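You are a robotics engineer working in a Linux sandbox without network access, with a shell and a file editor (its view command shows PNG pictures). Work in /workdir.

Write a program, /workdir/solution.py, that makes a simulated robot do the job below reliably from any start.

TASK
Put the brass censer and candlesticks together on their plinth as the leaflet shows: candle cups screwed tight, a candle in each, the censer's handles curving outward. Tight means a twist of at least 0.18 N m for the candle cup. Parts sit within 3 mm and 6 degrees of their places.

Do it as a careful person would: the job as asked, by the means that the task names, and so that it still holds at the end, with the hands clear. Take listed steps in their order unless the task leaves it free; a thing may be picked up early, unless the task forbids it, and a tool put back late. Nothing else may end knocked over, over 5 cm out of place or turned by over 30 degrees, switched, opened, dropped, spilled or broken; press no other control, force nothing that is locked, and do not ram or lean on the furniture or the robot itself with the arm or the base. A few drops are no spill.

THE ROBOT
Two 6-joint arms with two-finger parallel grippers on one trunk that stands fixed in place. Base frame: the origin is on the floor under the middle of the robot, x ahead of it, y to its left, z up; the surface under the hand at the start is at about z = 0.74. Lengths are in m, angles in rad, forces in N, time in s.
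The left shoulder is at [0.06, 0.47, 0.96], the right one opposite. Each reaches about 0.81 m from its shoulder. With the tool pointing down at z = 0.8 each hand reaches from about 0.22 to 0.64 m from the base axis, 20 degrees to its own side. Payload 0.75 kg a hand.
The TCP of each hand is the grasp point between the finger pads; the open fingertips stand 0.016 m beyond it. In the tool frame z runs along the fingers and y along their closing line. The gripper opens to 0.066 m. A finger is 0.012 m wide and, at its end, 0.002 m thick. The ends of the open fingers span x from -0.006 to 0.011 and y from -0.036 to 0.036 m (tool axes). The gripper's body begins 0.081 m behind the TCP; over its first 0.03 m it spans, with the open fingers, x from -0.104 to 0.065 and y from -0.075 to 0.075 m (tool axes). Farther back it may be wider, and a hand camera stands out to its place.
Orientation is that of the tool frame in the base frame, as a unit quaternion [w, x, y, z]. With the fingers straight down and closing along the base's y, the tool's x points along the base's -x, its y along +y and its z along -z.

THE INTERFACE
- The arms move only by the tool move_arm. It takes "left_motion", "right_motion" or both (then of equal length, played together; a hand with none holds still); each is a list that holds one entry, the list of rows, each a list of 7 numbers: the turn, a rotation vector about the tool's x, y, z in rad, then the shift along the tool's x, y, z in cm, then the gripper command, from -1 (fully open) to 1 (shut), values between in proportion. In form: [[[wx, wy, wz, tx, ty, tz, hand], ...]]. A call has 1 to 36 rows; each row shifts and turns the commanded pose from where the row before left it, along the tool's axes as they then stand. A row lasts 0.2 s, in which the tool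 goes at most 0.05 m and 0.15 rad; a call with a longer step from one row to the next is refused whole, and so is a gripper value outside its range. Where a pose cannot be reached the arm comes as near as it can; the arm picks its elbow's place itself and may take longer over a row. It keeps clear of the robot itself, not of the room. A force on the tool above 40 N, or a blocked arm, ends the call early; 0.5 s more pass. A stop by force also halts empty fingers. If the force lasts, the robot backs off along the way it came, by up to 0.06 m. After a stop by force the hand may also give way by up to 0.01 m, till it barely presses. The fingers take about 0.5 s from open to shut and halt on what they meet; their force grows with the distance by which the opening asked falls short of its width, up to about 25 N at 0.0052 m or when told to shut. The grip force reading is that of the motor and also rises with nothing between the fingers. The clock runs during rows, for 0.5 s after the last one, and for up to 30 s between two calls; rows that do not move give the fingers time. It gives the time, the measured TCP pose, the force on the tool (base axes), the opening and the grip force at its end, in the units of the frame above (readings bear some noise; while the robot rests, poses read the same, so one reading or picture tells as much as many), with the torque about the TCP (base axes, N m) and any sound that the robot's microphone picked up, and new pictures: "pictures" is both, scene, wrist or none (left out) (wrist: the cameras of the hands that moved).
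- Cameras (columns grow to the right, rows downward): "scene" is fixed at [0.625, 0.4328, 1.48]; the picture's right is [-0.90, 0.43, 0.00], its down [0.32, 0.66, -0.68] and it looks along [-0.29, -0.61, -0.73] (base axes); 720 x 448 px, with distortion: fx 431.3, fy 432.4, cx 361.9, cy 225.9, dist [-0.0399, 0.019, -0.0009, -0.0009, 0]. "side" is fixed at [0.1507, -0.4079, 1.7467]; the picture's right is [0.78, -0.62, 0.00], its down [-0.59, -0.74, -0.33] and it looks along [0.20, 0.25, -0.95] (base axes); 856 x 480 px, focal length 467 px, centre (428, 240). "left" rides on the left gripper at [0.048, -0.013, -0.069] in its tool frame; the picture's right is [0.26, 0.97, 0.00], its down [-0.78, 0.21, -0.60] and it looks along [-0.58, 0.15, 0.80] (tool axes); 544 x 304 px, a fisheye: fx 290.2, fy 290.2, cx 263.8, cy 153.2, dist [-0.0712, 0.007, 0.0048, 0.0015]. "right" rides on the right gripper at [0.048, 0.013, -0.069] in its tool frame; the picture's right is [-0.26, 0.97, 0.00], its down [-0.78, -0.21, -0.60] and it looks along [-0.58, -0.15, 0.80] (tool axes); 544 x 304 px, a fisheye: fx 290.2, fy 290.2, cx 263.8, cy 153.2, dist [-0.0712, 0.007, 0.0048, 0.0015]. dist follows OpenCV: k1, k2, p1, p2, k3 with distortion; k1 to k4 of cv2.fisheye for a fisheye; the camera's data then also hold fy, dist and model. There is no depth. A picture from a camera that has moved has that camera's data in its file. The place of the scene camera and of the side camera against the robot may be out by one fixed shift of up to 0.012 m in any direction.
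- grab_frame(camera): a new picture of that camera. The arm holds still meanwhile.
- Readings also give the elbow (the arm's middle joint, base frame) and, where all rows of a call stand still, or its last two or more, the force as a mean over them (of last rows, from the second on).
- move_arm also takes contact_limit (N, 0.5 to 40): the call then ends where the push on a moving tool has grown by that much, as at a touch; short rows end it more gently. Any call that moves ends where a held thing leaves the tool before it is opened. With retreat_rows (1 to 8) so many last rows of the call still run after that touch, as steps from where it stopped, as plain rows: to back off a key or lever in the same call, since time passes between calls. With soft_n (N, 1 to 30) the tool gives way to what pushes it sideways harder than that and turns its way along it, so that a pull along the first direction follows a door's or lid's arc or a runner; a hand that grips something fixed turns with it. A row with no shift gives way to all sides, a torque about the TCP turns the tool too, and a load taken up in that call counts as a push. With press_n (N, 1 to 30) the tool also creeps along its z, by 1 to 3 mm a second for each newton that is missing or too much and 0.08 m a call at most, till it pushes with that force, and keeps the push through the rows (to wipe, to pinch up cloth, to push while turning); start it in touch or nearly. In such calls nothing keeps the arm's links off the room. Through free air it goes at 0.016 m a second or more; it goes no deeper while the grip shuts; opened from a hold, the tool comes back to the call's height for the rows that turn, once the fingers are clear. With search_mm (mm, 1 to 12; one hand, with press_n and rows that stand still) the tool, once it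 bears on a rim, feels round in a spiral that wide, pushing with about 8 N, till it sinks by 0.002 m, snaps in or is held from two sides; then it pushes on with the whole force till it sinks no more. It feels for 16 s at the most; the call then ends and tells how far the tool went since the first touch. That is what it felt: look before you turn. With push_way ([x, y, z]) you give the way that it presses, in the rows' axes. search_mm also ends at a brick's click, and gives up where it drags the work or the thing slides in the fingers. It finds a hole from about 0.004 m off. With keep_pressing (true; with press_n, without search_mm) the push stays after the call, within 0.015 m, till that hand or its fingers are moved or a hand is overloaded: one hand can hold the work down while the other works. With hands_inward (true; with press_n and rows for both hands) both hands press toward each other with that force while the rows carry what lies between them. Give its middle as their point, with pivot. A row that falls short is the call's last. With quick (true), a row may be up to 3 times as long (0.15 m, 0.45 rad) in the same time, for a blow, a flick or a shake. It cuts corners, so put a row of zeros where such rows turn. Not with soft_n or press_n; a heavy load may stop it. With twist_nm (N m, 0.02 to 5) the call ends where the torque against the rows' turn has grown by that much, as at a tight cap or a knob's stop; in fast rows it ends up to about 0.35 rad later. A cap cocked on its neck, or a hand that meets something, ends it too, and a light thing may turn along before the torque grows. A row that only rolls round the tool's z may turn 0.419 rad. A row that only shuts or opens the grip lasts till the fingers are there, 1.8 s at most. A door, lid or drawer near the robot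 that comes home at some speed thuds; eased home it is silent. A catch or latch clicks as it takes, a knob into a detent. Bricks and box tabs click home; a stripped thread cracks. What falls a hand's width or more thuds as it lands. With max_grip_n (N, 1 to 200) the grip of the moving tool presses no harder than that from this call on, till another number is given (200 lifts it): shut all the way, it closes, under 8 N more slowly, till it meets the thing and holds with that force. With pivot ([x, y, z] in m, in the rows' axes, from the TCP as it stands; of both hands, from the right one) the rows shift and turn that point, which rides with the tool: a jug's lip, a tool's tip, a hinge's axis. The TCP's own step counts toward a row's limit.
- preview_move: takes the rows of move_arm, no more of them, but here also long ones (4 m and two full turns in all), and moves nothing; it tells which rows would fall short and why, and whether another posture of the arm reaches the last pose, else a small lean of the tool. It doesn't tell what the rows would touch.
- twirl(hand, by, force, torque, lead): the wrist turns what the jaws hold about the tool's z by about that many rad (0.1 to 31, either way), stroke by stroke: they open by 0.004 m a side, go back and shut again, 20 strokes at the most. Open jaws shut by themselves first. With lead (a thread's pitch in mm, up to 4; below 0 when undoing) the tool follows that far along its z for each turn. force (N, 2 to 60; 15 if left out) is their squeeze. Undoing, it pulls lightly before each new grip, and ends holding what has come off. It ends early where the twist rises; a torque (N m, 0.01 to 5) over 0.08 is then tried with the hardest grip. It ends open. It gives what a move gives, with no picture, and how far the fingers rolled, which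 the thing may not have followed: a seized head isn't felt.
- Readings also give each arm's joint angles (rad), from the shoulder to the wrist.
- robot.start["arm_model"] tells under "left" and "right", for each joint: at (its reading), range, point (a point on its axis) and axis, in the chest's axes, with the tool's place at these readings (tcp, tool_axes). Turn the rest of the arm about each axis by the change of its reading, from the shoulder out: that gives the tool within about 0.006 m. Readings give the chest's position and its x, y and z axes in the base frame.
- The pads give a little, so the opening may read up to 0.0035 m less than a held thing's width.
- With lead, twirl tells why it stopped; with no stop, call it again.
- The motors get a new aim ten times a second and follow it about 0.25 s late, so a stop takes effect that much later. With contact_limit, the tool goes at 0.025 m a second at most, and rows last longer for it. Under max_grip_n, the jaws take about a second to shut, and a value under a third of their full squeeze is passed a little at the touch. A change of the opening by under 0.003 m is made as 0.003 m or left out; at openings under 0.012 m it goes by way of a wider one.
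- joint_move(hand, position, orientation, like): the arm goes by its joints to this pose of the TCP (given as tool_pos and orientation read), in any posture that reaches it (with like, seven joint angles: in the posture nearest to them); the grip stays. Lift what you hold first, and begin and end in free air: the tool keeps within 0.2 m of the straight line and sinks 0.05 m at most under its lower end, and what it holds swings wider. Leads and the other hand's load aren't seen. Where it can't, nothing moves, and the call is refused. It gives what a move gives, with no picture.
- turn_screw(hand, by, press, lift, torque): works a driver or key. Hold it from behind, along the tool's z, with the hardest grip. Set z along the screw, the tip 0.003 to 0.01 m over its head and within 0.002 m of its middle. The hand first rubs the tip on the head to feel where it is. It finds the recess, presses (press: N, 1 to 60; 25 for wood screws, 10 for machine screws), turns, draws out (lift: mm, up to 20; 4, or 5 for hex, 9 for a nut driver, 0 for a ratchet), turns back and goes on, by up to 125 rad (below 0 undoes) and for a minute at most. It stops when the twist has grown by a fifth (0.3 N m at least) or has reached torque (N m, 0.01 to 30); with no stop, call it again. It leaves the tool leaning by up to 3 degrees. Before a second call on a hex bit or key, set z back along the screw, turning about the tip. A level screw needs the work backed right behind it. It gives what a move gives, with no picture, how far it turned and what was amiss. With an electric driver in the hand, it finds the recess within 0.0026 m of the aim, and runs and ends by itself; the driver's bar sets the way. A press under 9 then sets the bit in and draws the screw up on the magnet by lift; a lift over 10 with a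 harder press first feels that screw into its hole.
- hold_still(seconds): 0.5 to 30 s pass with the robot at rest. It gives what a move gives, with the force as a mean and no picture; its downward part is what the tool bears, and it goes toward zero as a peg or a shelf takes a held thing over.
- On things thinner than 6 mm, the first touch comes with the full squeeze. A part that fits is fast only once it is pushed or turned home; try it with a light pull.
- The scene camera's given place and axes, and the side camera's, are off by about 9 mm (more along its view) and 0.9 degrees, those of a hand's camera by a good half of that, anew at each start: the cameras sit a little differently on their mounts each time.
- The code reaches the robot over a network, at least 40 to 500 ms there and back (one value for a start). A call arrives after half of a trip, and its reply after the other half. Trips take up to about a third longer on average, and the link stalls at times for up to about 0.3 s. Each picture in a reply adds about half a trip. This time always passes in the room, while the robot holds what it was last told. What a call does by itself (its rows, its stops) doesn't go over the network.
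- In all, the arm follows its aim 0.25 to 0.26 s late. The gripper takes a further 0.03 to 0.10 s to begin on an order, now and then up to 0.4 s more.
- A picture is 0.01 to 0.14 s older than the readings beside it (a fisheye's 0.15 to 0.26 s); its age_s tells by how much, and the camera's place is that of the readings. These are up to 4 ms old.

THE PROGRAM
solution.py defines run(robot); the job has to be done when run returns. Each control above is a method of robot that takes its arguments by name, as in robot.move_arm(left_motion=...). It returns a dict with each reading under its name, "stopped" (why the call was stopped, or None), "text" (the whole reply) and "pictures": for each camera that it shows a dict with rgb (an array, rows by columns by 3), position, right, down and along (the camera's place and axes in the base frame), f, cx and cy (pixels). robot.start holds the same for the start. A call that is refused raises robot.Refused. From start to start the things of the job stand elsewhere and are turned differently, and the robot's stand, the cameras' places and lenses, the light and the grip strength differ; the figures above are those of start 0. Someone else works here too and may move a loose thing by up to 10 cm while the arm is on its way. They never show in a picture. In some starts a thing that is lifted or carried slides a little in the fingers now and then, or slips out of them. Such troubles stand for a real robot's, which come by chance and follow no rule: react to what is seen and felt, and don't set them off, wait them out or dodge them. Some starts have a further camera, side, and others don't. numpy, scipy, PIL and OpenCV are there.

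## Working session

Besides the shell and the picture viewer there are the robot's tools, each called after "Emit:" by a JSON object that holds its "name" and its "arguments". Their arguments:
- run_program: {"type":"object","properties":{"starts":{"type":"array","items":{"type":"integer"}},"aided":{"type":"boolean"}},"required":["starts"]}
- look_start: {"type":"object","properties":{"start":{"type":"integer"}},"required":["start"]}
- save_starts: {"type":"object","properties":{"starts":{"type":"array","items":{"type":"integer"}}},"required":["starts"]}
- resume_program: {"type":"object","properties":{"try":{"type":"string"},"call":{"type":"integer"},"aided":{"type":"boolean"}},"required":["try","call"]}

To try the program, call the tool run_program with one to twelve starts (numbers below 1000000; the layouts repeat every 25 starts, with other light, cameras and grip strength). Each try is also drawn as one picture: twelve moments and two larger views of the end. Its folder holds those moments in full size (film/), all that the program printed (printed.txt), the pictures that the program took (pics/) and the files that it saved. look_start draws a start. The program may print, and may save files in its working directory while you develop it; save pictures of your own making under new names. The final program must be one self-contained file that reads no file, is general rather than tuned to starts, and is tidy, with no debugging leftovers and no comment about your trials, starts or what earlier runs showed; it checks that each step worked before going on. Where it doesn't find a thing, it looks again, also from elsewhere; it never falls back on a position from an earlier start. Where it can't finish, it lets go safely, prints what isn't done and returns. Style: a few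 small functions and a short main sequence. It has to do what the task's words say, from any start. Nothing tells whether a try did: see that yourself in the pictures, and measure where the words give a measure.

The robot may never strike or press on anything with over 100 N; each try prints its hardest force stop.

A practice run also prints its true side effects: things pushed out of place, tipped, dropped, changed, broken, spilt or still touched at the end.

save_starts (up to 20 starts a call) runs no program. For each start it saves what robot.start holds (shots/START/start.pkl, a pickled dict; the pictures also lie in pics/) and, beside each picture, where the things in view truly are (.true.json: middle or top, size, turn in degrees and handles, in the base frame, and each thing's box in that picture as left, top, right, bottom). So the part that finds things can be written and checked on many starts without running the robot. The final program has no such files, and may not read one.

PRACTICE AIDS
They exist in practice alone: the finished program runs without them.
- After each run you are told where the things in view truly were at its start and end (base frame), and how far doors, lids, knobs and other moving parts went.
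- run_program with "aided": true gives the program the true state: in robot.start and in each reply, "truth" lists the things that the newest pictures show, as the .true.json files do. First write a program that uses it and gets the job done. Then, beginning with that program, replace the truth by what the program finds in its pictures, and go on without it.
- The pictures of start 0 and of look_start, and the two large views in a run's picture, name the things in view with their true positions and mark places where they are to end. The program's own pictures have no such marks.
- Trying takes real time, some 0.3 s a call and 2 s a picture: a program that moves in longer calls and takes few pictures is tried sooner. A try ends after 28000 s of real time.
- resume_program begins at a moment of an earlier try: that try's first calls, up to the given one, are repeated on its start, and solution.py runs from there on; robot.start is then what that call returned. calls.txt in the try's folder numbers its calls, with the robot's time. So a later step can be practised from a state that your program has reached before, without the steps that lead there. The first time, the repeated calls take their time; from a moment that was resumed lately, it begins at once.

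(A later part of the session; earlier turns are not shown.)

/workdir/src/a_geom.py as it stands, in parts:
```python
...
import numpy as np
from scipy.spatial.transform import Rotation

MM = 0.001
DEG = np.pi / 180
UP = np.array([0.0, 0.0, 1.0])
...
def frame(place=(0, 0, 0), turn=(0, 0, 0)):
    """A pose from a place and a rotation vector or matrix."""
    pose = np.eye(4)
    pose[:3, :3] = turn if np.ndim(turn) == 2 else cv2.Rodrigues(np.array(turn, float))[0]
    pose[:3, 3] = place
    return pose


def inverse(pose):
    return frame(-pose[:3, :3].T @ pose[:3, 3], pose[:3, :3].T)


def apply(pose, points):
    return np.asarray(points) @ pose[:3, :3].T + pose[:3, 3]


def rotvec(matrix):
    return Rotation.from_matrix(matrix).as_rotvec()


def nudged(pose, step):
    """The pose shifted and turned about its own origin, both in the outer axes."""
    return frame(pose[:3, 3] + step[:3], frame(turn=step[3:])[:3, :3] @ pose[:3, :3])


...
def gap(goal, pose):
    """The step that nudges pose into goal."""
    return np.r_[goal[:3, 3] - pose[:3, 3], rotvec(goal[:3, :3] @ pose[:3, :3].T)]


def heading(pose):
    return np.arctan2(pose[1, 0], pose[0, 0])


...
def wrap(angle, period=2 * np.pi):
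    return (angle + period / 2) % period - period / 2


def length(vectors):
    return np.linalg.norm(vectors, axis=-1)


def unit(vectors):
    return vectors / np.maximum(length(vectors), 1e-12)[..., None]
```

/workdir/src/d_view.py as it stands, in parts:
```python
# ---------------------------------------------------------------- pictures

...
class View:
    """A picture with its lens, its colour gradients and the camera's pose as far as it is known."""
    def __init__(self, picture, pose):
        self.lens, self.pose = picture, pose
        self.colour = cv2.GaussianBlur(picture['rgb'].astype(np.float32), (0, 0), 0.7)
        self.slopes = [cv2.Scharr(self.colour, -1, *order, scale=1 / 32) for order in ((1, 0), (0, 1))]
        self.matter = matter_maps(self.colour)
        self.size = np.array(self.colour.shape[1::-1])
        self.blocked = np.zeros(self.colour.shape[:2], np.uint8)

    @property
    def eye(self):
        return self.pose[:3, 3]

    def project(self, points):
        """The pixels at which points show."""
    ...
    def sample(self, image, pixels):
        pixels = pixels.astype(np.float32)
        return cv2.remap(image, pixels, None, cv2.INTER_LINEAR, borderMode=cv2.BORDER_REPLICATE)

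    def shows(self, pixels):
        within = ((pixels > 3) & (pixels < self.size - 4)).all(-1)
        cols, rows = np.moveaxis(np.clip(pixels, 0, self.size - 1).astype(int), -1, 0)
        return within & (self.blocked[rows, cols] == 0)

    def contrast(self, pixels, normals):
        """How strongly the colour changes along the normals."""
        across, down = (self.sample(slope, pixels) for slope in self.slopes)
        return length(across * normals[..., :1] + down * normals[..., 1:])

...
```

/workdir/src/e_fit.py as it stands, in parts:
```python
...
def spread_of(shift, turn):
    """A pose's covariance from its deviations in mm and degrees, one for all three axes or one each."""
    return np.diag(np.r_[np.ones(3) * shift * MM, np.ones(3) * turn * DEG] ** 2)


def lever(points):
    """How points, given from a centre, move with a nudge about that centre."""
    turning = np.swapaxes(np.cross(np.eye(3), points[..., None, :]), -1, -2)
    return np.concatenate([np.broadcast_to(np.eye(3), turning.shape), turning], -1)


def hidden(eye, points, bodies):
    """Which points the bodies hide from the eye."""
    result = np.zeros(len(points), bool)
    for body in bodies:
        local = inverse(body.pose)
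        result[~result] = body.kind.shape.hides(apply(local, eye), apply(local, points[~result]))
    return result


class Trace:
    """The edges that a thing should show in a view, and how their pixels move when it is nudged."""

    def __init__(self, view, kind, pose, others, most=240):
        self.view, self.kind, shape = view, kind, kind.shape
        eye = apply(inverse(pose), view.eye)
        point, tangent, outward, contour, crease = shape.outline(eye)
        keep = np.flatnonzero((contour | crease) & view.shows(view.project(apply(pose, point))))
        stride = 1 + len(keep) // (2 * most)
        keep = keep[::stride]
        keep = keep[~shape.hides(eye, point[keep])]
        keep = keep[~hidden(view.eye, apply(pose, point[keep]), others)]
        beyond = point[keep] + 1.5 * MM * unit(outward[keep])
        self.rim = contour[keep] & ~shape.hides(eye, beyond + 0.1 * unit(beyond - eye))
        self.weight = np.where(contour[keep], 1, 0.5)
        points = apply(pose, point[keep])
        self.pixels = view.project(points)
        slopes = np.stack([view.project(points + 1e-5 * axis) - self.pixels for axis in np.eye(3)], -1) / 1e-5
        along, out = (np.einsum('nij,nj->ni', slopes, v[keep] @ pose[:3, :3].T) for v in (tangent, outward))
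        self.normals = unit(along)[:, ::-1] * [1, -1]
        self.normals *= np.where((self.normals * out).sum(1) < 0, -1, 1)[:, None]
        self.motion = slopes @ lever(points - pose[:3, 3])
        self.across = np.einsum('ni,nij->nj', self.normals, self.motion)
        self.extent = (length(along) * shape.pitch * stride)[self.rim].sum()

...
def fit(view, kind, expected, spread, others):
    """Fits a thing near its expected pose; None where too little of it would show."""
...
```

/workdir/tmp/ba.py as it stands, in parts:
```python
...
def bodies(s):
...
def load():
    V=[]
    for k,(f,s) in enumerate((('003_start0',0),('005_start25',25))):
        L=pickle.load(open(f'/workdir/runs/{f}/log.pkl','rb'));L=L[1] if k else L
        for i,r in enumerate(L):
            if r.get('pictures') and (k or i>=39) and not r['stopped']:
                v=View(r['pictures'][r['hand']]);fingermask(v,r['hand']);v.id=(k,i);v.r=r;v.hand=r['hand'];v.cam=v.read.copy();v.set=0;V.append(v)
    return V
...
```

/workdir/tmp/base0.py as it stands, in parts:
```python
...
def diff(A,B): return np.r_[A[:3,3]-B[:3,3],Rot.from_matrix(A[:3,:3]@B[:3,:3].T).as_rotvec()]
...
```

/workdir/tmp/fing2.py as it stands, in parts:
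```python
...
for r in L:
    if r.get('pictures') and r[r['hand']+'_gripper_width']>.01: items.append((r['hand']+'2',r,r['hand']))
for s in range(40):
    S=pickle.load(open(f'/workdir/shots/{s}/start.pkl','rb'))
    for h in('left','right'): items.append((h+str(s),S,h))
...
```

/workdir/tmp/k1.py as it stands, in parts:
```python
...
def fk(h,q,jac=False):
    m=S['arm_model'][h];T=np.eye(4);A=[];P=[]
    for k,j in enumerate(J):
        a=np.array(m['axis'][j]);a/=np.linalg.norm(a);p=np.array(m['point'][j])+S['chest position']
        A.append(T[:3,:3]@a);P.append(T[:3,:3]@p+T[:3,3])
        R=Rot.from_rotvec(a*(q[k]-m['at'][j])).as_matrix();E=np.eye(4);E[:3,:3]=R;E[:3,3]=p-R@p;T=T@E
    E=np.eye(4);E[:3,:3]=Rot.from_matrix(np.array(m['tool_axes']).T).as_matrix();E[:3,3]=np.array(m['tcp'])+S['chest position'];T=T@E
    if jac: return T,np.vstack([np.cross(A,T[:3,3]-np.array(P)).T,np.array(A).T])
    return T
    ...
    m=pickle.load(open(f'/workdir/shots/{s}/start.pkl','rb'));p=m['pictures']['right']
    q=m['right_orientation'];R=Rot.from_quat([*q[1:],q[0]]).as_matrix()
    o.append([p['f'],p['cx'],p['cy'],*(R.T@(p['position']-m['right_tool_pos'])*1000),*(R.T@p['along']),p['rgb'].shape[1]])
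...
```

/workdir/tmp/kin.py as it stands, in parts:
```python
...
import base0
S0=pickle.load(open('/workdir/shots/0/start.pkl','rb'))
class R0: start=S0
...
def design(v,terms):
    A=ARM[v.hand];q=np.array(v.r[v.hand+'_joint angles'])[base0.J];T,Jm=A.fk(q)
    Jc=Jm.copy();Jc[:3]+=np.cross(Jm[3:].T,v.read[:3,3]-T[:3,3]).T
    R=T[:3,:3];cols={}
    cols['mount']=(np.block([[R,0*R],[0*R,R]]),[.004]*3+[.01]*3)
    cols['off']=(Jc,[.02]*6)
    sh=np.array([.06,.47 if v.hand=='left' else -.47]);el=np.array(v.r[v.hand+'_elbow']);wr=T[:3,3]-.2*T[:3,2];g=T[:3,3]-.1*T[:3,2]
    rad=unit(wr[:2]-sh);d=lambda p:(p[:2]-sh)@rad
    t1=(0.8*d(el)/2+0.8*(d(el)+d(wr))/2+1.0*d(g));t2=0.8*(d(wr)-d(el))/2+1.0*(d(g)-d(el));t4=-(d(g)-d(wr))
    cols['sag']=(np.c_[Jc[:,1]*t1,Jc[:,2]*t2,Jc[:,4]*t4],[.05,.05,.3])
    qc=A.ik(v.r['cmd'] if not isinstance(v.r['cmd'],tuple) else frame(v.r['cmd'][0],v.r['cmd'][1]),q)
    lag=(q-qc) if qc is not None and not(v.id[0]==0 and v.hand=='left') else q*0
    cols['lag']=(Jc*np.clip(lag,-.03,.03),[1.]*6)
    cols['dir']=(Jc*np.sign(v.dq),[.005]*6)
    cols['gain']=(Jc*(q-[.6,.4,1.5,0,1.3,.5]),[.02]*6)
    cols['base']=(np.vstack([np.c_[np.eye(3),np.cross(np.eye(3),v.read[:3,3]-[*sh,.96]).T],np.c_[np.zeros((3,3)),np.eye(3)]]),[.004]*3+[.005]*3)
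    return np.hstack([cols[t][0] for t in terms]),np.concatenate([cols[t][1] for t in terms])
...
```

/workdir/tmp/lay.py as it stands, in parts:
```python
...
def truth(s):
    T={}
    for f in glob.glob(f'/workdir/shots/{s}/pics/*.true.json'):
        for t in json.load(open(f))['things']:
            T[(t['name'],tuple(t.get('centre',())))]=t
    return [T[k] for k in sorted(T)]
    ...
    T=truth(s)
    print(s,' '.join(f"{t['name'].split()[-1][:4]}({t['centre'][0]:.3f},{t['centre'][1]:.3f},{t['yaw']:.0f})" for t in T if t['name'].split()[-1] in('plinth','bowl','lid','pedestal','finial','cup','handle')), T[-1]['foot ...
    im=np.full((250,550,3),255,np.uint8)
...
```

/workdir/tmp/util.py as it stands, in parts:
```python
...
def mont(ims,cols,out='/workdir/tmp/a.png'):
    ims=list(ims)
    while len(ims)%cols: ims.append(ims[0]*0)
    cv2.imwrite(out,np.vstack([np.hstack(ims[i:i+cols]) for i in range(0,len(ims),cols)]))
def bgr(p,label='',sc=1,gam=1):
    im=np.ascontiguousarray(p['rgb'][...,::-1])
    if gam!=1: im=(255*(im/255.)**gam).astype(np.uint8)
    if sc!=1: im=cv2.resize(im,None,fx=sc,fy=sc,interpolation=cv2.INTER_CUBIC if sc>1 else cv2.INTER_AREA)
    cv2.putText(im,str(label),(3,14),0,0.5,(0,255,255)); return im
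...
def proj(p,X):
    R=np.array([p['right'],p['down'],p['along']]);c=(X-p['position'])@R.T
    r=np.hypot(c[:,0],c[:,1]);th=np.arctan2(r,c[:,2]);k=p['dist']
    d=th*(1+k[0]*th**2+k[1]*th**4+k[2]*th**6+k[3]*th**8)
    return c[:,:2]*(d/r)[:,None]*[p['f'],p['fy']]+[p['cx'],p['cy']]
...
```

```bash
cd /workdir; python - <<'E'
s=open('src/d_view.py').read()
s=s.replace("        self.blocked = np.zeros(self.colour.shape[:2], np.uint8)\n","")
a=s.index('    def shows'); b=s.index('    def contrast')
s=s[:a]+'''    def shows(self, points):
        pixels = self.project(points)
        return ((pixels > 4) & (pixels < self.size - 5)).all(-1)

'''+s[b:]
open('src/d_view.py','w').write(s)
s=open('src/e_fit.py').read()
s=s.replace("view.shows(view.project(apply(pose, point)))","view.shows(apply(pose, point))")
a=s.index('def hidden'); b=s.index('class Trace')
s=s[:a]+'''def hidden(eye, points, things):
    """Which points the things hide from the eye."""
    result = np.zeros(len(points), bool)
    for thing in things:
        if not result.all():
            result[~result] = thing.hides(eye, points[~result])
    return result


'''+s[b:]
open('src/e_fit.py','w').write(s)
s=open('src/a_geom.py').read()
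s=s.replace("from scipy.spatial.transform","from scipy.linalg import block_diag\nfrom scipy.spatial import ConvexHull\nfrom scipy.spatial.transform")
open('src/a_geom.py','w').write(s)
E
cat > src/f_world.py <<'E'
# ---------------------------------------------------------------- what is known of the things' places

def carried(arm_to_point, axes=np.eye(3)):
    """How a point moves and turns with a nudge, given in those axes, of the thing that carries it."""
    return np.vstack([lever(arm_to_point), np.eye(6)[3:]]) @ block_diag(axes, axes)


class Body:
    """A thing with its pose on its parent: another thing, a hand or, with none, the table."""

    def __init__(self, kind):
        self.kind, self.parent, self.local = kind, None, np.eye(4)
        self.seen = None        # in the newest picture: True, False, or None if it was out of sight
        self.sightings = 0

    @property
    def pose(self):
        return self.local if self.parent is None else self.parent.pose @ self.local

    @property
    def place(self):
        return self.pose[:3, 3]

    def rests_on(self, other):
        return self.parent is other or isinstance(self.parent, Body) and self.parent.rests_on(other)

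    def motion(self, point):
        return carried(point - self.place, np.eye(3) if self.parent is None else self.parent.pose[:3, :3])

    def correct(self, step):
        self.local = nudged(self.local, step)

    def hides(self, eye, points):
        inward = inverse(self.pose)
        return self.kind.shape.hides(apply(inward, eye), apply(inward, points))


class World:
    """A Kalman filter over the poses of all things and the errors of both arms."""

    def __init__(self):
        self.cov, self.slots, self.bodies = np.zeros((0, 0)), {}, []

    def reset(self, node, spread):
        """Forgets what was known of a thing or an arm, but for this spread."""
        if node not in self.slots:
            self.slots[node] = slice(len(self.cov), len(self.cov) + len(spread))
            self.cov = block_diag(self.cov, spread)
        self.fade(self.slots[node], 0, spread)

    def fade(self, slot, kept, spread):
        self.cov[slot] *= kept
        self.cov[:, slot] *= kept
        self.cov[slot, slot] += spread

    def loosen(self, body, spread):
        self.fade(self.slots[body], 1, spread)

    def put(self, body, parent, pose, spread):
        """Notes that a body is now on that parent."""
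        body.parent, body.local = parent, pose if parent is None else inverse(parent.pose) @ pose
        self.reset(body, spread)
        if body not in self.bodies:
            self.bodies.append(body)
        return body

    def forget(self, body):
        self.bodies = [b for b in self.bodies if b is not body and not b.rests_on(body)]

    def of_kind(self, kind):
        return [body for body in self.bodies if body.kind is kind]

    def motion(self, node, point):
        """How a point that rides on the node moves with each of the unknowns."""
        rows = np.zeros((6, len(self.cov)))
        while node is not None:
            rows[:, self.slots[node]] = node.motion(point)
            node = node.parent
        return rows

    def measure(self, arm, view, body):
        """Fits one body to the view and learns from it."""
        view.pose, shape = arm.camera, body.kind.shape
        link = self.motion(body, body.place) - self.motion(arm, body.place)
        ray = body.place - view.eye
        noise = spread_of(0.1 + 0.7 * length(ray), 0.02 / length(shape.high - shape.low))
        noise[:3, :3] += np.outer(ray, ray) * 0.004 ** 2
        spread = link @ self.cov @ link.T + noise
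        others = [arm] + [other for other in self.bodies if other is not body]
        found = fit(view, body.kind, body.pose, spread, others)
        body.found = found
        body.seen = None if found is None else bool(found.met > 0.55 and found.border > 0.2)
        if body.seen:
            gain = self.cov @ link.T @ np.linalg.inv(np.eye(6) + found.info @ spread)
            step = gain @ found.told
            self.cov = self.cov - gain @ found.info @ link @ self.cov
            self.cov = (self.cov + self.cov.T) / 2
            for node, slot in self.slots.items():
                node.correct(step[slot])
            view.pose = arm.camera
            body.sightings += 1
        return body.seen

    def study(self, arm, view):
        """Fits all bodies to the view: first what is in the hand, then the large and the well known."""
        def order(body):
            size = length(body.kind.shape.high - body.kind.shape.low) / length(body.place - view.eye)
            doubt = np.sqrt(np.trace(self.cov[self.slots[body], self.slots[body]][:3, :3]))
            return body.parent is not arm, -size / (doubt + 3 * MM)

        for body in sorted(self.bodies, key=order):
            body.seen = None
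            if length(body.place - view.eye) < 0.45:
                self.measure(arm, view, body)


E
cat > src/g_arm.py <<'E'
# ---------------------------------------------------------------- the arms

JOINTS = [0, 1, 3, 4, 5, 6]
WIDEST = 0.066
FINGER_HULLS = [ConvexHull(np.array(corners) * MM).equations for corners in (
    [(9, 0, 16), (-1, 0, 16), (-23, 0, -45), (16, 0, -45), (14, 21, -19), (-14, 21, -19)],
    [(14, 19, -17), (16, 31, -21), (17, 36, -32), (21, 33, -55), (-21, 36, -30), (-26, 0, -55), (16, 0, -55),
     (-26, 55, -60)])]


class Trouble(Exception):
    """A step did not work out."""


def within_hull(eye, points, planes, margin):
    """Which lines from the eye to the points pass through a convex hull."""
    start, end = (p @ planes[:, :3].T + planes[:, 3] - margin for p in (eye, points))
    crossing = start / np.where(start == end, 1e-12, start - end)
    enter, leave = np.where(start > 0, crossing, 0).max(1), np.where(end > 0, crossing, 1).min(1)
    return (enter < leave) & ~((start > 0) & (end > 0)).any(1)


class Linkage:
    """An arm's geometry, with the errors by which its hand lies elsewhere than it is read.

    The errors: joint offsets, sag, play, the hand's mount, the shoulder's mount, and a rest that holds
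    only near the present posture.
    """
    parent = None
    REST = spread_of(1.0, 0.25)
    SPREAD = block_diag(np.diag(np.r_[[0.03] * 6, 0.05, 0.05, 0.3, [0.003] * 6] ** 2),
                        spread_of(1.5, 0.5), spread_of(3, 0.3), REST)

    def __init__(self, start, side):
        model = start['arm_model'][side]
        chest = frame(start['chest position'], np.array(start['chest axes']).T)
        self.zero = np.array(model['at'])[JOINTS]
        self.axes = unit(np.array(model['axis'])[JOINTS] @ chest[:3, :3].T)
        self.points = apply(chest, np.array(model['point'])[JOINTS])
        self.tool = chest @ frame(model['tcp'], Rotation.from_matrix(np.array(model['tool_axes']).T).as_matrix())
        self.low, self.high = (np.array(model['range'])[JOINTS] + [0.08, -0.08]).T
        self.low[2], self.low[4] = 0.33, 0.3        # short of the stretched elbow and the straight wrist
        self.shoulder = self.points[1]
        self.errors = np.zeros(len(self.SPREAD))
        self.joints, self.slack, self.misread = self.zero, np.zeros(6), np.eye(4)

    def chain(self, joints):
        """The tool's pose by the plain geometry, and the joints' axes and places."""
        pose, axes, points = np.eye(4), [], []
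        for axis, point, angle in zip(self.axes, self.points, joints - self.zero):
            axes.append(pose[:3, :3] @ axis)
            points.append(apply(pose, point))
            turn = frame(turn=axis * angle)
            turn[:3, 3] = point - turn[:3, :3] @ point
            pose = pose @ turn
        return pose @ self.tool, np.array(axes), np.array(points)

    def bending(self, joints):
        """How the true joint angles depend on the first errors."""
        pose, _, points = self.chain(joints)
        outward = unit((points[4] - self.shoulder) * [1, 1, 0])
        elbow, wrist, hand = (np.array([points[2], points[4], apply(pose, -0.1 * UP)]) - self.shoulder) @ outward
        sag = np.zeros((6, 3))
        sag[[1, 2, 4], [0, 1, 2]] = 0.8 * elbow + 0.4 * wrist + hand, 0.4 * wrist + hand - 1.4 * elbow, wrist - hand
        return np.c_[np.eye(6), sag, np.diag(self.slack)]

    def hand_at(self, joints):
        """The hand's true pose at these joint readings, and how it moves with each joint."""
        bend, mount, base, rest = np.split(self.errors, [15, 21, 27])
        pose, axes, points = self.chain(joints + self.bending(joints) @ bend)
        slopes = np.vstack([np.cross(axes, pose[:3, 3] - points).T, axes.T])
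        stand = frame(self.shoulder + base[:3], base[3:]) @ frame(-self.shoulder)
        return nudged(stand @ pose @ self.misread @ frame(mount[:3], mount[3:]), rest), slopes

    def correct(self, step):
        self.errors = self.errors + step
        self.pose, slopes = self.hand_at(self.joints)
        self.effects = np.c_[slopes @ self.bending(self.joints), carried(np.zeros(3), self.pose[:3, :3]),
                             carried(self.pose[:3, 3] - self.shoulder), np.eye(6)]

    def motion(self, point):
        return carried(point - self.pose[:3, 3]) @ self.effects

    def solve(self, goal, joints=None, stiff=0.3):
        """The joints that bring the hand nearest to a pose, and by how much they miss it.

        stiff is the length by which a turn's error counts against a shift's.
        """
        if joints is None:
            bearing = np.arctan2(*(goal[:2, 3] - self.shoulder[:2])[::-1])
            joints = np.array([bearing, 0.5, 1.2, 0, 1.3, wrap(bearing - heading(goal) + np.pi)])
        joints, weights = np.clip(joints, self.low, self.high), np.repeat([1, stiff], 3)
        for _ in range(25):
            pose, slopes = self.hand_at(joints)
            miss, slopes = gap(goal, pose) * weights, slopes * weights[:, None]
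            for _ in range(2):
                step = np.linalg.solve(slopes.T @ slopes + 1e-5 * np.eye(6), slopes.T @ miss)
                stuck = (joints <= self.low) & (step < 0) | (joints >= self.high) & (step > 0)
                slopes = slopes * ~stuck
            joints = np.clip(joints + step / max(1, abs(step).max() / 0.4), self.low, self.high)
            if abs(step).max() < 1e-4:
                break
        return joints, length(miss)


class Arm(Linkage):
    """Moves an arm by its joints, taking up the band in which each of them sticks."""

    def __init__(self, robot, world, side):
        super().__init__(robot.start, side)
        self.robot, self.world, self.side = robot, world, side
        world.reset(self, self.SPREAD)
        self.note(robot.start)
        picture = robot.start['pictures'][side]
        axes = Rotation.from_matrix(np.array([picture[k] for k in ('right', 'down', 'along')]).T).as_matrix()
        self.mount = inverse(self.read) @ frame(picture['position'], axes)
        self.band, self.opening = np.zeros(6), WIDEST
        self.lose_aim()

    @property
    def camera(self):
        return self.pose @ self.mount

    @property
    def place(self):
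        return self.pose[:3, 3]

    @property
    def load(self):
        return next((body for body in self.world.bodies if body.parent is self), None)

    def hides(self, eye, points):
        """Which points lie behind the fingers."""
        inward, result = inverse(self.pose), np.zeros(len(points), bool)
        for side in (-1, 1):
            start, ends = (apply(inward, p) * [1, side, 1] - [0, self.width / 2, 0] for p in (eye, points))
            for planes in FINGER_HULLS:
                result |= within_hull(start, ends, planes, 1.2 * MM)
        return result

    def note(self, reply):
        """Takes in the readings of a reply."""
        joints = np.array(reply[self.side + '_joint angles'])[JOINTS]
        kept, end = np.exp(-length(joints - self.joints) / 0.6), self.world.slots[self].stop
        self.world.fade(slice(end - 6, end), kept, (1 - kept ** 2) * self.REST)
        self.errors[-6:] *= kept
        w, *xyz = reply[self.side + '_orientation']
        self.read = frame(reply[self.side + '_tool_pos'], Rotation.from_quat([*xyz, w]).as_matrix())
        self.joints, self.misread = joints, inverse(self.chain(joints)[0]) @ self.read
        self.width, self.reply = reply[self.side + '_gripper_width'], reply
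        self.correct(0)
        return reply

    def lose_aim(self):
        """After a stop the robot goes on from about where the hand is."""
        self.aim, self.command, self.slack, self.anchored = self.joints, self.read, np.zeros(6), False

    def anchor(self):
        """Sets the robot's commanded pose to a known one; the hand must be in free air."""
        self.command = self.chain(self.aim)[0]
        *xyz, w = Rotation.from_matrix(self.command[:3, :3]).as_quat()
        self.note(self.robot.joint_move(hand=self.side, position=self.command[:3, 3].tolist(), orientation=[w, *xyz],
                                        like=np.insert(self.aim, 2, 0).tolist()))
        self.anchored = True

    def send(self, commands, **options):
        """Plays commanded poses; tells whether they ran to their end."""
        rows = []
        for command in commands:
            whole = gap(command, self.command)
            count = int(max(length(whole[:3]) / 0.047, length(whole[3:]) / 0.14)) + 1
            for _ in range(count):
                step = inverse(self.command) @ nudged(self.command, whole / count)
                rows.append([*rotvec(step[:3, :3]), *100 * step[:3, 3], 1 - 2 * self.opening / WIDEST])
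                self.command = self.command @ step
        for first in range(0, len(rows), 36):
            motion = {self.side + '_motion': [np.array(rows[first:first + 36]).tolist()]}
            if self.note(self.robot.move_arm(**motion, **options))['stopped']:
                self.lose_aim()
                return False
        return True

    def paced(self, path, speed):
        """Points along a path of joint angles, one for each row, easing in and out."""
        poses = [self.chain(joints)[0] for joints in path]
        steps = np.array([gap(b, a) for a, b in zip(poses, poses[1:])])
        rows = np.max([abs(np.diff(path, axis=0))[:, :3].max(1) / 0.07, length(steps[:, :3]) / 0.025,
                       length(steps[:, 3:]) / 0.09], 0) / speed
        rows = np.r_[0, np.cumsum(rows + 1e-9)]
        share = np.linspace(0, 1, int(rows[-1]) + 3)[1:]
        return np.array([np.interp(share ** 2 * (3 - 2 * share) * rows[-1], rows, angles) for angles in path.T]).T

    def follow(self, path, speed=1.0, **options):
        """Goes along a path of joint angles."""
        aims, reached = [], self.joints
        for joints in self.paced(np.array([self.joints, *path]), speed):
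            step = np.where(abs(joints - reached) > 0.0006, joints - reached, 0)
            slack = np.where(step, np.sign(step), self.slack)
            self.aim = self.aim + (slack - self.slack) * self.band / 2
            if not aims and (slack != self.slack).any():
                aims.append(self.aim)
            self.aim, self.slack, reached = self.aim + step, slack, reached + step
            aims.append(self.aim)
        return self.send([self.chain(aim)[0] for aim in aims + aims[-1:]], **options)

    def line_to(self, goal):
        """The joint path of a straight line."""
        whole, path = gap(goal, self.pose), [self.joints]
        for share in np.linspace(0, 1, 2 + int(length(whole[:3]) / 0.015 + length(whole[3:]) / 0.2))[1:]:
            path.append(self.solve(nudged(self.pose, share * whole), path[-1])[0])
        return path[1:]

    def glide(self, goal, speed=0.5, **options):
        return self.follow(self.line_to(goal), speed, **options)

    def set_opening(self, opening, **options):
        self.opening = np.clip(opening, 0, WIDEST)
        self.send([self.command] * 4, **options)

    def learn_band(self):
        """Measures how far each joint trails its aim in both directions."""
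        lags = []
        for step in (0.09, -0.09):
            self.follow([self.joints + step], 0.3)
            lags.append(self.aim - self.joints)
        self.band = 0.9 * np.clip(lags[0] - lags[1], 0, 0.07)

    def picture(self):
        return self.note(self.robot.grab_frame(camera=self.side))['pictures'][self.side]

    def look(self):
        """Takes a picture and learns from it."""
        view = View(self.picture(), self.camera)
        self.world.study(self, view)
        return view


def finger_edges(width):
    """Points on the fingertips' outline in the hand's frame, with the direction in which each finger ends."""
    near, far, inner, outer = np.array([(9.14, 0.14, 16), (-1.14, 0, 16), (-10.2, 2.4, -10), (14.7, 15.5, -15)]) * MM
    rows = []
    for start, end, shares, outward in ((near, far, np.linspace(0.2, 0.8, 8), (0, -1, 0)),
                                        (far, inner, np.linspace(0.1, 1, 16), (0, -1, 0)),
                                        (near, outer, np.linspace(0.1, 0.75, 16), (1, 0, 1))):
        points = start + shares[:, None] * (end - start) + [0, width / 2, 0]
        rows += [np.stack(np.broadcast_arrays(points, unit(end - start), outward), 1) * [1, side, 1]
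                 for side in (-1, 1)]
    return np.moveaxis(np.concatenate(rows), 1, 0)


def fit_mount(mount, width, pictures):
    """The camera's true pose on the hand, by the dark fingertips in the brightest of several pictures."""
    view = View(dict(pictures[0], rgb=np.max([picture['rgb'] for picture in pictures], 0)), mount)
    points, tangents, outward = finger_edges(width)
    pixels = view.project(points)
    normals = unit(view.project(points + 1e-4 * tangents) - pixels)[:, ::-1] * [1, -1]
    normals *= np.sign(((view.project(points + 1e-4 * outward) - pixels) * normals).sum(1))[:, None]

    def rate(shifts):
        moved = view.project(points[::3] - shifts[:, None])
        inside, outside = (view.sample(view.colour, moved + side * normals[::3]).sum(-1) for side in (-2, 2))
        return np.clip(np.log((outside + 10) / (inside + 10)), -0.5, 0.8).mean(1)

    grid = np.stack(np.meshgrid(*[np.arange(-15, 15.1, 1) * MM] * 3), -1).reshape(-1, 3)
    nudge, spread = np.r_[grid[rate(grid).argmax()], 0, 0, 0], spread_of(5, 0.35)
    for blur in (3, 2, 2, 1.5, 1, 1, 1):
        pixels = []
        for change in np.vstack([np.zeros(6), 1e-6 * np.eye(6)]):
            view.pose = nudged(mount, nudge + change)
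            pixels.append(view.project(points))
        design = ((np.array(pixels[1:]) - pixels[0]) * normals).sum(-1) / 1e-6
        found, strength = view.steps(pixels[0], normals, 6)
        pull = strength * np.exp(-0.5 * (found / blur) ** 2)
        weighted = design / (pull.sum(1) + 0.1) * 4
        nudge = nudge + np.linalg.solve(weighted * pull.sum(1) @ design.T + np.linalg.inv(spread),
                                        weighted @ (pull * found).sum(1) - np.linalg.solve(spread, nudge))
    return nudged(mount, nudge), (pull.sum(1) > 0.1).mean()


E
cat > tmp/dev.py <<'E'
import sys,pickle,json,glob,time; sys.path.insert(0,'/workdir/tmp')
from util import *
for f in sorted(glob.glob('/workdir/src/[a-y]_*.py')): exec(compile(open(f).read(),f,'exec'))
np.set_printoptions(suppress=True,linewidth=220,precision=2)
from lay import truth
U=np.array([1e3,1e3,1e3,57.3,57.3,57.3])
def overlay(view,things,sc=2,label='',gam=.7):
    im=bgr(view.lens,label,sc,gam)
    for b in things:
        if not isinstance(b,Body): continue
        try: t=Trace(view,b.kind,b.pose,[o for o in things if o is not b])
        except Exception as e: continue
        col={True:(0,255,0),False:(0,0,255),None:(255,0,255)}[b.seen]
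        for q,r in zip((t.pixels+.5)*sc-.5,t.rim): cv2.circle(im,(int(round(q[0])),int(round(q[1]))),1 if sc>1.7 else 0,col if r else (255,160,0),-1)
    return im
E
cat > tmp/t.py <<'E'
from dev import *
class R: pass
for f,s in (('005_start25',25),):
    S,L=pickle.load(open(f'/workdir/runs/{f}/log.pkl','rb'));R.start=S
    w=World();A={h:Arm(R,w,h) for h in('left','right')}
    for h,a in A.items():
        ps=[r['pictures'][h] for r in L if r.get('pictures') and r['hand']==h][:3]
        m,q=fit_mount(a.mount,a.width,ps);print(h,gap(m,a.mount)*U,q);a.mount=m
    K={k.name.split()[-1]:k for k in (PLINTH,PEDESTAL,BOWL,HANDLE,LID,FINIAL,FOOT,STEM,PAN,CUP,CANDLE)}
    for t in truth(s):
        n=t['name'].split()[-1];p=frame([*t['centre'][:2],t['foot_top_z'][0]],[0,0,t['yaw']*DEG])
        if n=='handle': p=p@frame([-0.008,0,0.001])
        w.put(Body(K[n]),None,p,spread_of(np.array([1,1,.3]),np.array([.2,.2,1])))
        if n=='cup': w.put(Body(K[n]),None,p@frame([.05,0,0]),spread_of(np.array([1,1,.3]),np.array([.2,.2,1])))
    for k,rk,t in((HANDLE,HANDLE_RACK,0),(CANDLE,CANDLE_RACK,np.pi/2)):
        a,b=[x.pose for x in w.of_kind(k)];p=a.copy();p[:3,3]=[*((a+b)[:2,3]/2),.744];w.put(Body(rk),None,p@frame(turn=[0,0,t]),spread_of(np.array([2,2,.3]),np.array([.2,.2,1])))
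    ims=[]
    for i,r in enumerate(L):
        if not r.get('pictures'): continue
        a=A[r['hand']];a.slack=np.sign(np.array(r[a.side+'_joint angles'])[JOINTS]-a.joints);a.note(r);t=time.time();c0=a.camera
        v=View(r['pictures'][a.side],a.camera);w.study(a,v)
        print(i,a.side[0],'%.1fs'%(time.time()-t),(gap(a.camera,c0)*U).round(1),' '.join('%s%s%d/%d'%(b.kind.name.split()[-1][:3],'+' if b.seen else '!',b.found.met*100,b.found.border*100) for b in w.bodies if b.seen is not None))
        if i in(0,1,6,21,26,30): ims.append(overlay(v,[a]+w.bodies,1.8,i))
    mont(ims,2)
    for a in A.values(): print(a.errors*1000)
E
cd tmp; python t.py
```

```text
left [-2.4   3.59  0.45 -0.48 -0.35  0.59] 1.0
right [ 5.97  2.26 -8.49 -0.25  0.1   0.09] 1.0
0 l 0.2s [ 4.1  3.9  1.5  2.2  1.4 -1.1] cup+82/99 cup+77/99 foo+81/98 ste+79/95 ste+80/93 pan+77/97 pan+79/98 can+82/84 can+82/84 pli+80/59 rac+84/97
1 l 0.2s [ 3.7 -0.6  0.8  0.5  1.2  0.5] cup+67/90 cup+74/97 foo+76/90 ste+73/96 ste+79/99 pan+76/99 pan+68/82 can+88/97 can+86/82 rac+79/90
2 l 0.1s [ 2.5  2.3 -0.1  0.1  1.   0.1] cup+70/86 cup+74/90 foo+81/97 foo+75/94 ste+78/92 pan+77/84 pan+68/82 rac+81/95
3 l 0.2s [1.5 1.3 0.5 0.1 0.4 0.1] cup+81/92 cup+75/94 foo+73/92 foo+79/91 ste+75/98 pan+68/95 pan+75/81 can+86/90 can+86/89 pli+77/28 rac+80/91
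4 l 0.1s [ 1.3  1.2 -1.3  0.   0.1 -0.2] cup+70/88 foo+78/93 foo+80/97 ste+80/91 pan+78/89 pan+82/93 can+84/91 pli+74/59 rac+81/97
5 l 0.1s [-0.4 -1.2  0.3 -0.2  0.   0.2] cup+70/81 cup+75/64 foo+81/95 foo+79/86 ste+80/89 ste+74/87 pan+79/95 pan+73/71 rac+72/91
6 l 0.1s [ 0.8 -1.4  1.3  0.1  0.  -0.4] cup+72/65 foo+76/58 foo+76/65 ste+80/93 ste+68/78 pan+75/99 pan+67/60 pli+83/78 rac+77/85
7 l 0.1s [-0.1 -0.5 -0.2 -0.1 -0.1  0.2] cup+78/67 foo+80/95 foo+78/81 ste+79/87 ste+74/86 pan+80/94 pan+69/65 rac+78/96
8 l 0.1s [ 0.8 -1.4 -0.5 -0.2 -0.1 -0.1] cup+75/99 cup+76/74 foo+82/96 ste+79/85 ste+76/95 pan+75/99 can+82/80 can+79/79 rac+80/97
9 l 0.1s [-0.6 -0.9 -0.8 -0.1 -0.1  0. ] cup+77/63 cup+77/74 foo+76/84 ste+75/78 ste+76/89 pan+76/99 pan+77/99 can+80/84 can+81/82 rac+72/90
10 l 0.1s [-0.3 -1.6  0.2  0.  -0.3 -0.1] cup+72/66 cup+80/69 ste+78/65 ste+74/91 can+81/74 rac+74/95
11 l 0.1s [-0.5 -0.6  0.4 -0.2 -0.1 -0.1] ste+79/83 can+81/78 pli+76/100 rac+82/98
12 l 0.1s [-1.1 -0.7  0.8 -0.  -0.4  0.3] cup+78/80 cup+79/80 foo+68/62 ste+68/76 ste+76/91 pan+78/97 pan+76/99 can+83/82 can+84/76 rac+65/84
13 l 0.1s [-0.2 -0.3  0.4  0.  -0.3  0.1] cup+69/69 cup+66/36 foo+75/65 ste+69/67 ste+68/82 pan+76/86 pan+69/98 can+76/42 rac+72/85
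14 l 0.1s [ 0.4 -0.4  0.5  0.2 -0.1  0.1] cup+71/52 foo+80/79 foo+72/69 ste+69/69 ste+64/67 pan+75/74 pan+70/95 can+80/46 can+77/58 rac+67/89
15 l 0.1s [-0.5 -0.6 -0.8 -0.   0.1  0.1] cup+76/95 cup+74/46 foo+75/38 foo+70/47 ste+64/69 ste+65/93 pan+71/63 pan+65/73 rac+60/70
16 l 0.1s [ 0.5 -0.9 -0.  -0.  -0.3  0.1] cup+70/78 foo+76/68 foo+73/64 ste+71/96 pan+69/89 pan+67/95 rac+60/44
17 l 0.1s [-0.2 -0.7 -0.6 -0.  -0.1  0.1] cup+75/74 foo+78/90 foo+76/86 ste+76/82 ste+79/90 pan+78/97 pan+78/97
18 l 0.1s [ 0.1  0.5  0.6  0.1 -0.1 -0.2] cup+79/98 foo+80/89 foo+80/87 ste+77/92
19 r 0.1s [ 0.7  0.7  0.9 -1.2 -0.2 -0. ] cup+76/71 cup+78/71 foo+80/93 ste+81/81 ste+80/90 can+81/86 can+82/90 pli+80/63 rac+73/90
20 r 0.2s [-0.6  0.2 -0.7 -0.1 -0.1 -0.2] cup+79/54 cup+77/66 foo+78/92 ste+76/83 ste+78/58 pan+75/99 can+82/79 can+85/80 pli+80/84 rac+72/82
21 r 0.2s [-0.4 -0.6 -0.4  0.   0.2 -0. ] cup+67/26 cup+70/52 foo+72/63 foo+75/68 ste+67/67 ste+73/67 pan+71/98 pan+77/83 can+85/86 can+83/66 pli+82/77 rac+78/71
22 r 0.1s [ 0.6  0.   0.6 -0.1  0.1  0.2] cup+74/48 foo+74/70 foo!73/16 ste+76/91 ste+76/65 pan+72/73 pan+69/58 pli!41/25 rac+75/63
23 r 0.1s [-0.7 -0.4 -0.4  0.2  0.2 -0.1] cup+82/93 foo+71/51 foo+69/36 ste+82/97 pan+73/89 pan+70/78 pli+60/29 rac+76/65
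24 r 0.1s [ 0.3 -0.2  0.3  0.  -0.   0.1] cup+78/76 cup+80/78 foo+81/92 ste+81/86 ste+79/87 can+81/85 can+83/85 pli+80/66 rac+80/92
25 r 0.1s [-0.1  0.9  0.1 -0.  -0.3 -0.2] foo+72/97 han+86/97 ped+82/93 pan+77/100 pli+81/90 rac+83/95
26 r 0.0s [ 0.8  0.1  0.  -0.   0.1  0.2] pli+80/69
27 r 0.0s [ 0.5  0.  -0.1 -0.2  0.2 -0. ] ste+80/90 pli+81/87
28 r 0.1s [ 0.8 -0.5 -1.4  0.1  0.2 -0.1] bow+76/96 han+81/98 han+72/98 lid+69/87 ped+79/95 fin+82/94 pli!62/17 rac+87/90
29 r 0.1s [ 0.1 -0.4 -0.7  0.2  0.1 -0. ] bow+76/86 lid+62/84 fin+80/94 pli+71/59 rac+81/96
30 r 0.1s [-1.7  0.9 -0.9 -0.5 -0.3  0. ] bow+79/93 lid+71/89 ped+79/65 fin+75/80
31 r 0.1s [-0.4  2.  -0.6 -0.2 -0.3 -0.3] bow+75/80 han+73/88 han+76/96 lid+59/80 ped+76/65 pli+76/59 rac+82/95
32 r 0.1s [-2.3 -1.1 -1.1  0.3 -0.6 -0.2] han+75/93 lid+73/93 pli+76/63 rac+80/95
33 r 0.1s [-0.5  0.4 -0.2 -0.1 -0.  -0. ] bow+76/74 lid+76/94 fin+69/77
34 r 0.1s [-0.8  0.6 -0.3  0.1 -0.2 -0.3] bow+82/96 han+84/95 lid+75/93 rac+81/97
35 r 0.1s [ 0.1  0.2 -0.3  0.2 -0.1  0.2] bow+68/48 han+73/66 han+76/64 lid+60/68 rac+76/72
36 r 0.1s [-0.3  0.9 -1.7  0.7  0.1 -0.2] bow+72/54 han+74/89 lid+71/68 ped+65/31 fin!46/37 rac+77/47
37 r 0.1s [ 0.8 -0.1 -0.3 -0.1 -0.2 -0. ] bow+78/54 lid+74/60 ped+70/47 fin!49/35
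38 r 0.1s [ 1.4  0.3  1.8 -0.3  0.2  0.1] bow+66/76 han+84/93 lid+64/87 ped+77/70 fin+78/96 rac+77/56
39 r 0.0s [ 0.6  0.6 -0.5 -0.1  0.1 -0.1] bow+74/93 fin+72/81 rac+73/79
40 r 0.1s [ 1.3 -0.9  0.3 -0.1  0.2  0.5] bow+78/94 han+83/99 han+81/97 lid+67/94 ped+77/98 fin+78/99 pli+72/51 rac+73/95
41 r 0.1s [-0.1  0.3 -0.4 -0.   0.  -0.1] han+69/58 han+78/91 ped+70/77 pli+79/80 rac+83/97
42 r 0.1s [ 0.5 -0.5  0.2  0.2  0.2 -0. ] bow+76/90 han+82/98 han+80/95 lid+71/100 fin+74/98 pli+79/62 rac+87/92
43 r 0.1s [ 0.1  0.4 -0.5 -0.3 -0.1 -0.1] bow+75/92 han+86/98 han+79/97 lid+80/83 ped+73/75 fin+79/86 rac+84/97
[ -4.94   9.12  -6.6   -6.23  54.54 -21.8    1.32  -8.34 -65.12  -0.32  -0.85  -0.51  -0.47  -0.12  -0.46  -0.27   0.13   0.42  -0.25  -2.4    3.1    7.68  -1.98   2.4    3.79  -0.7   -1.18   0.05   0.27   0.3    0.9
  -0.75  -2.33]
[  4.97   0.85  -1.6  -15.55  10.72   9.75   0.11   8.63  15.17  -0.07  -0.11  -0.26   0.2   -0.11  -0.69  -0.4    0.     0.05  -1.03  -2.52  -0.49   2.27   0.7   -1.17   0.44  -2.66   0.67   0.09   0.09  -0.2   -3.42
  -0.93  -2.05]
```

```bash
cd /workdir/tmp; cat > t.py <<'E'
from dev import *
def pin(p,X):
    R=np.array([p['right'],p['down'],p['along']]);c=(np.array(X)-p['position'])@R.T
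    K=np.array([[p['f'],0,p['cx']],[0,p.get('fy',p['f']),p['cy']],[0,0,1]])
    return cv2.projectPoints(c.reshape(-1,3),np.zeros(3),np.zeros(3),K,np.array(p.get('dist',[0]*5),float))[0].reshape(c.shape[:-1]+(2,))
from scipy.optimize import least_squares
S=pickle.load(open('/workdir/shots/0/start.pkl','rb'));P=S['pictures']
for a,b in (((186,250),(598,220)),((226,380),(470,150)),((72,175),(693,128)),((100,360),(533,0))):
    r=least_squares(lambda X:np.r_[pin(P['scene'],X)-a,pin(P['side'],X)-b],[.6,0,.8]);print(r.x.round(3)*1000,r.fun)
ims=[]
for s in range(0,20):
    S=pickle.load(open(f'/workdir/shots/{s}/start.pkl','rb'));p=S['pictures'].get('side',S['pictures']['scene'])
    g=np.stack(np.meshgrid(np.arange(.5,-.85,-.003),np.arange(.95,.1,-.003)),-1);X=np.dstack([g[...,1],g[...,0],g[...,0]*0+.74])
    u=pin(p,X).astype(np.float32);im=cv2.remap(p['rgb'][...,::-1].copy(),u,None,cv2.INTER_LINEAR)
    for x in(.2,.6,.7): im[int((.95-x)/.003),::3]=(255,255,0)
    im[::3,int(.5/.003)]=(255,255,0);cv2.putText(im,str(s),(3,14),0,.5,(0,255,255));ims.append(im)
mont(ims,4)
E
python t.py
```

```text
[ 727. -339.  690.] [-2.18 -0.6  -2.11  0.95]
[694.   6. 628.] [14.46  2.59 18.85 -6.13]
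[ 850. -338.  971.] [-2.23 -1.   -2.13  1.47]
[817.  79. 980.] [-1.19 -0.39 -1.9   1.  ]
```

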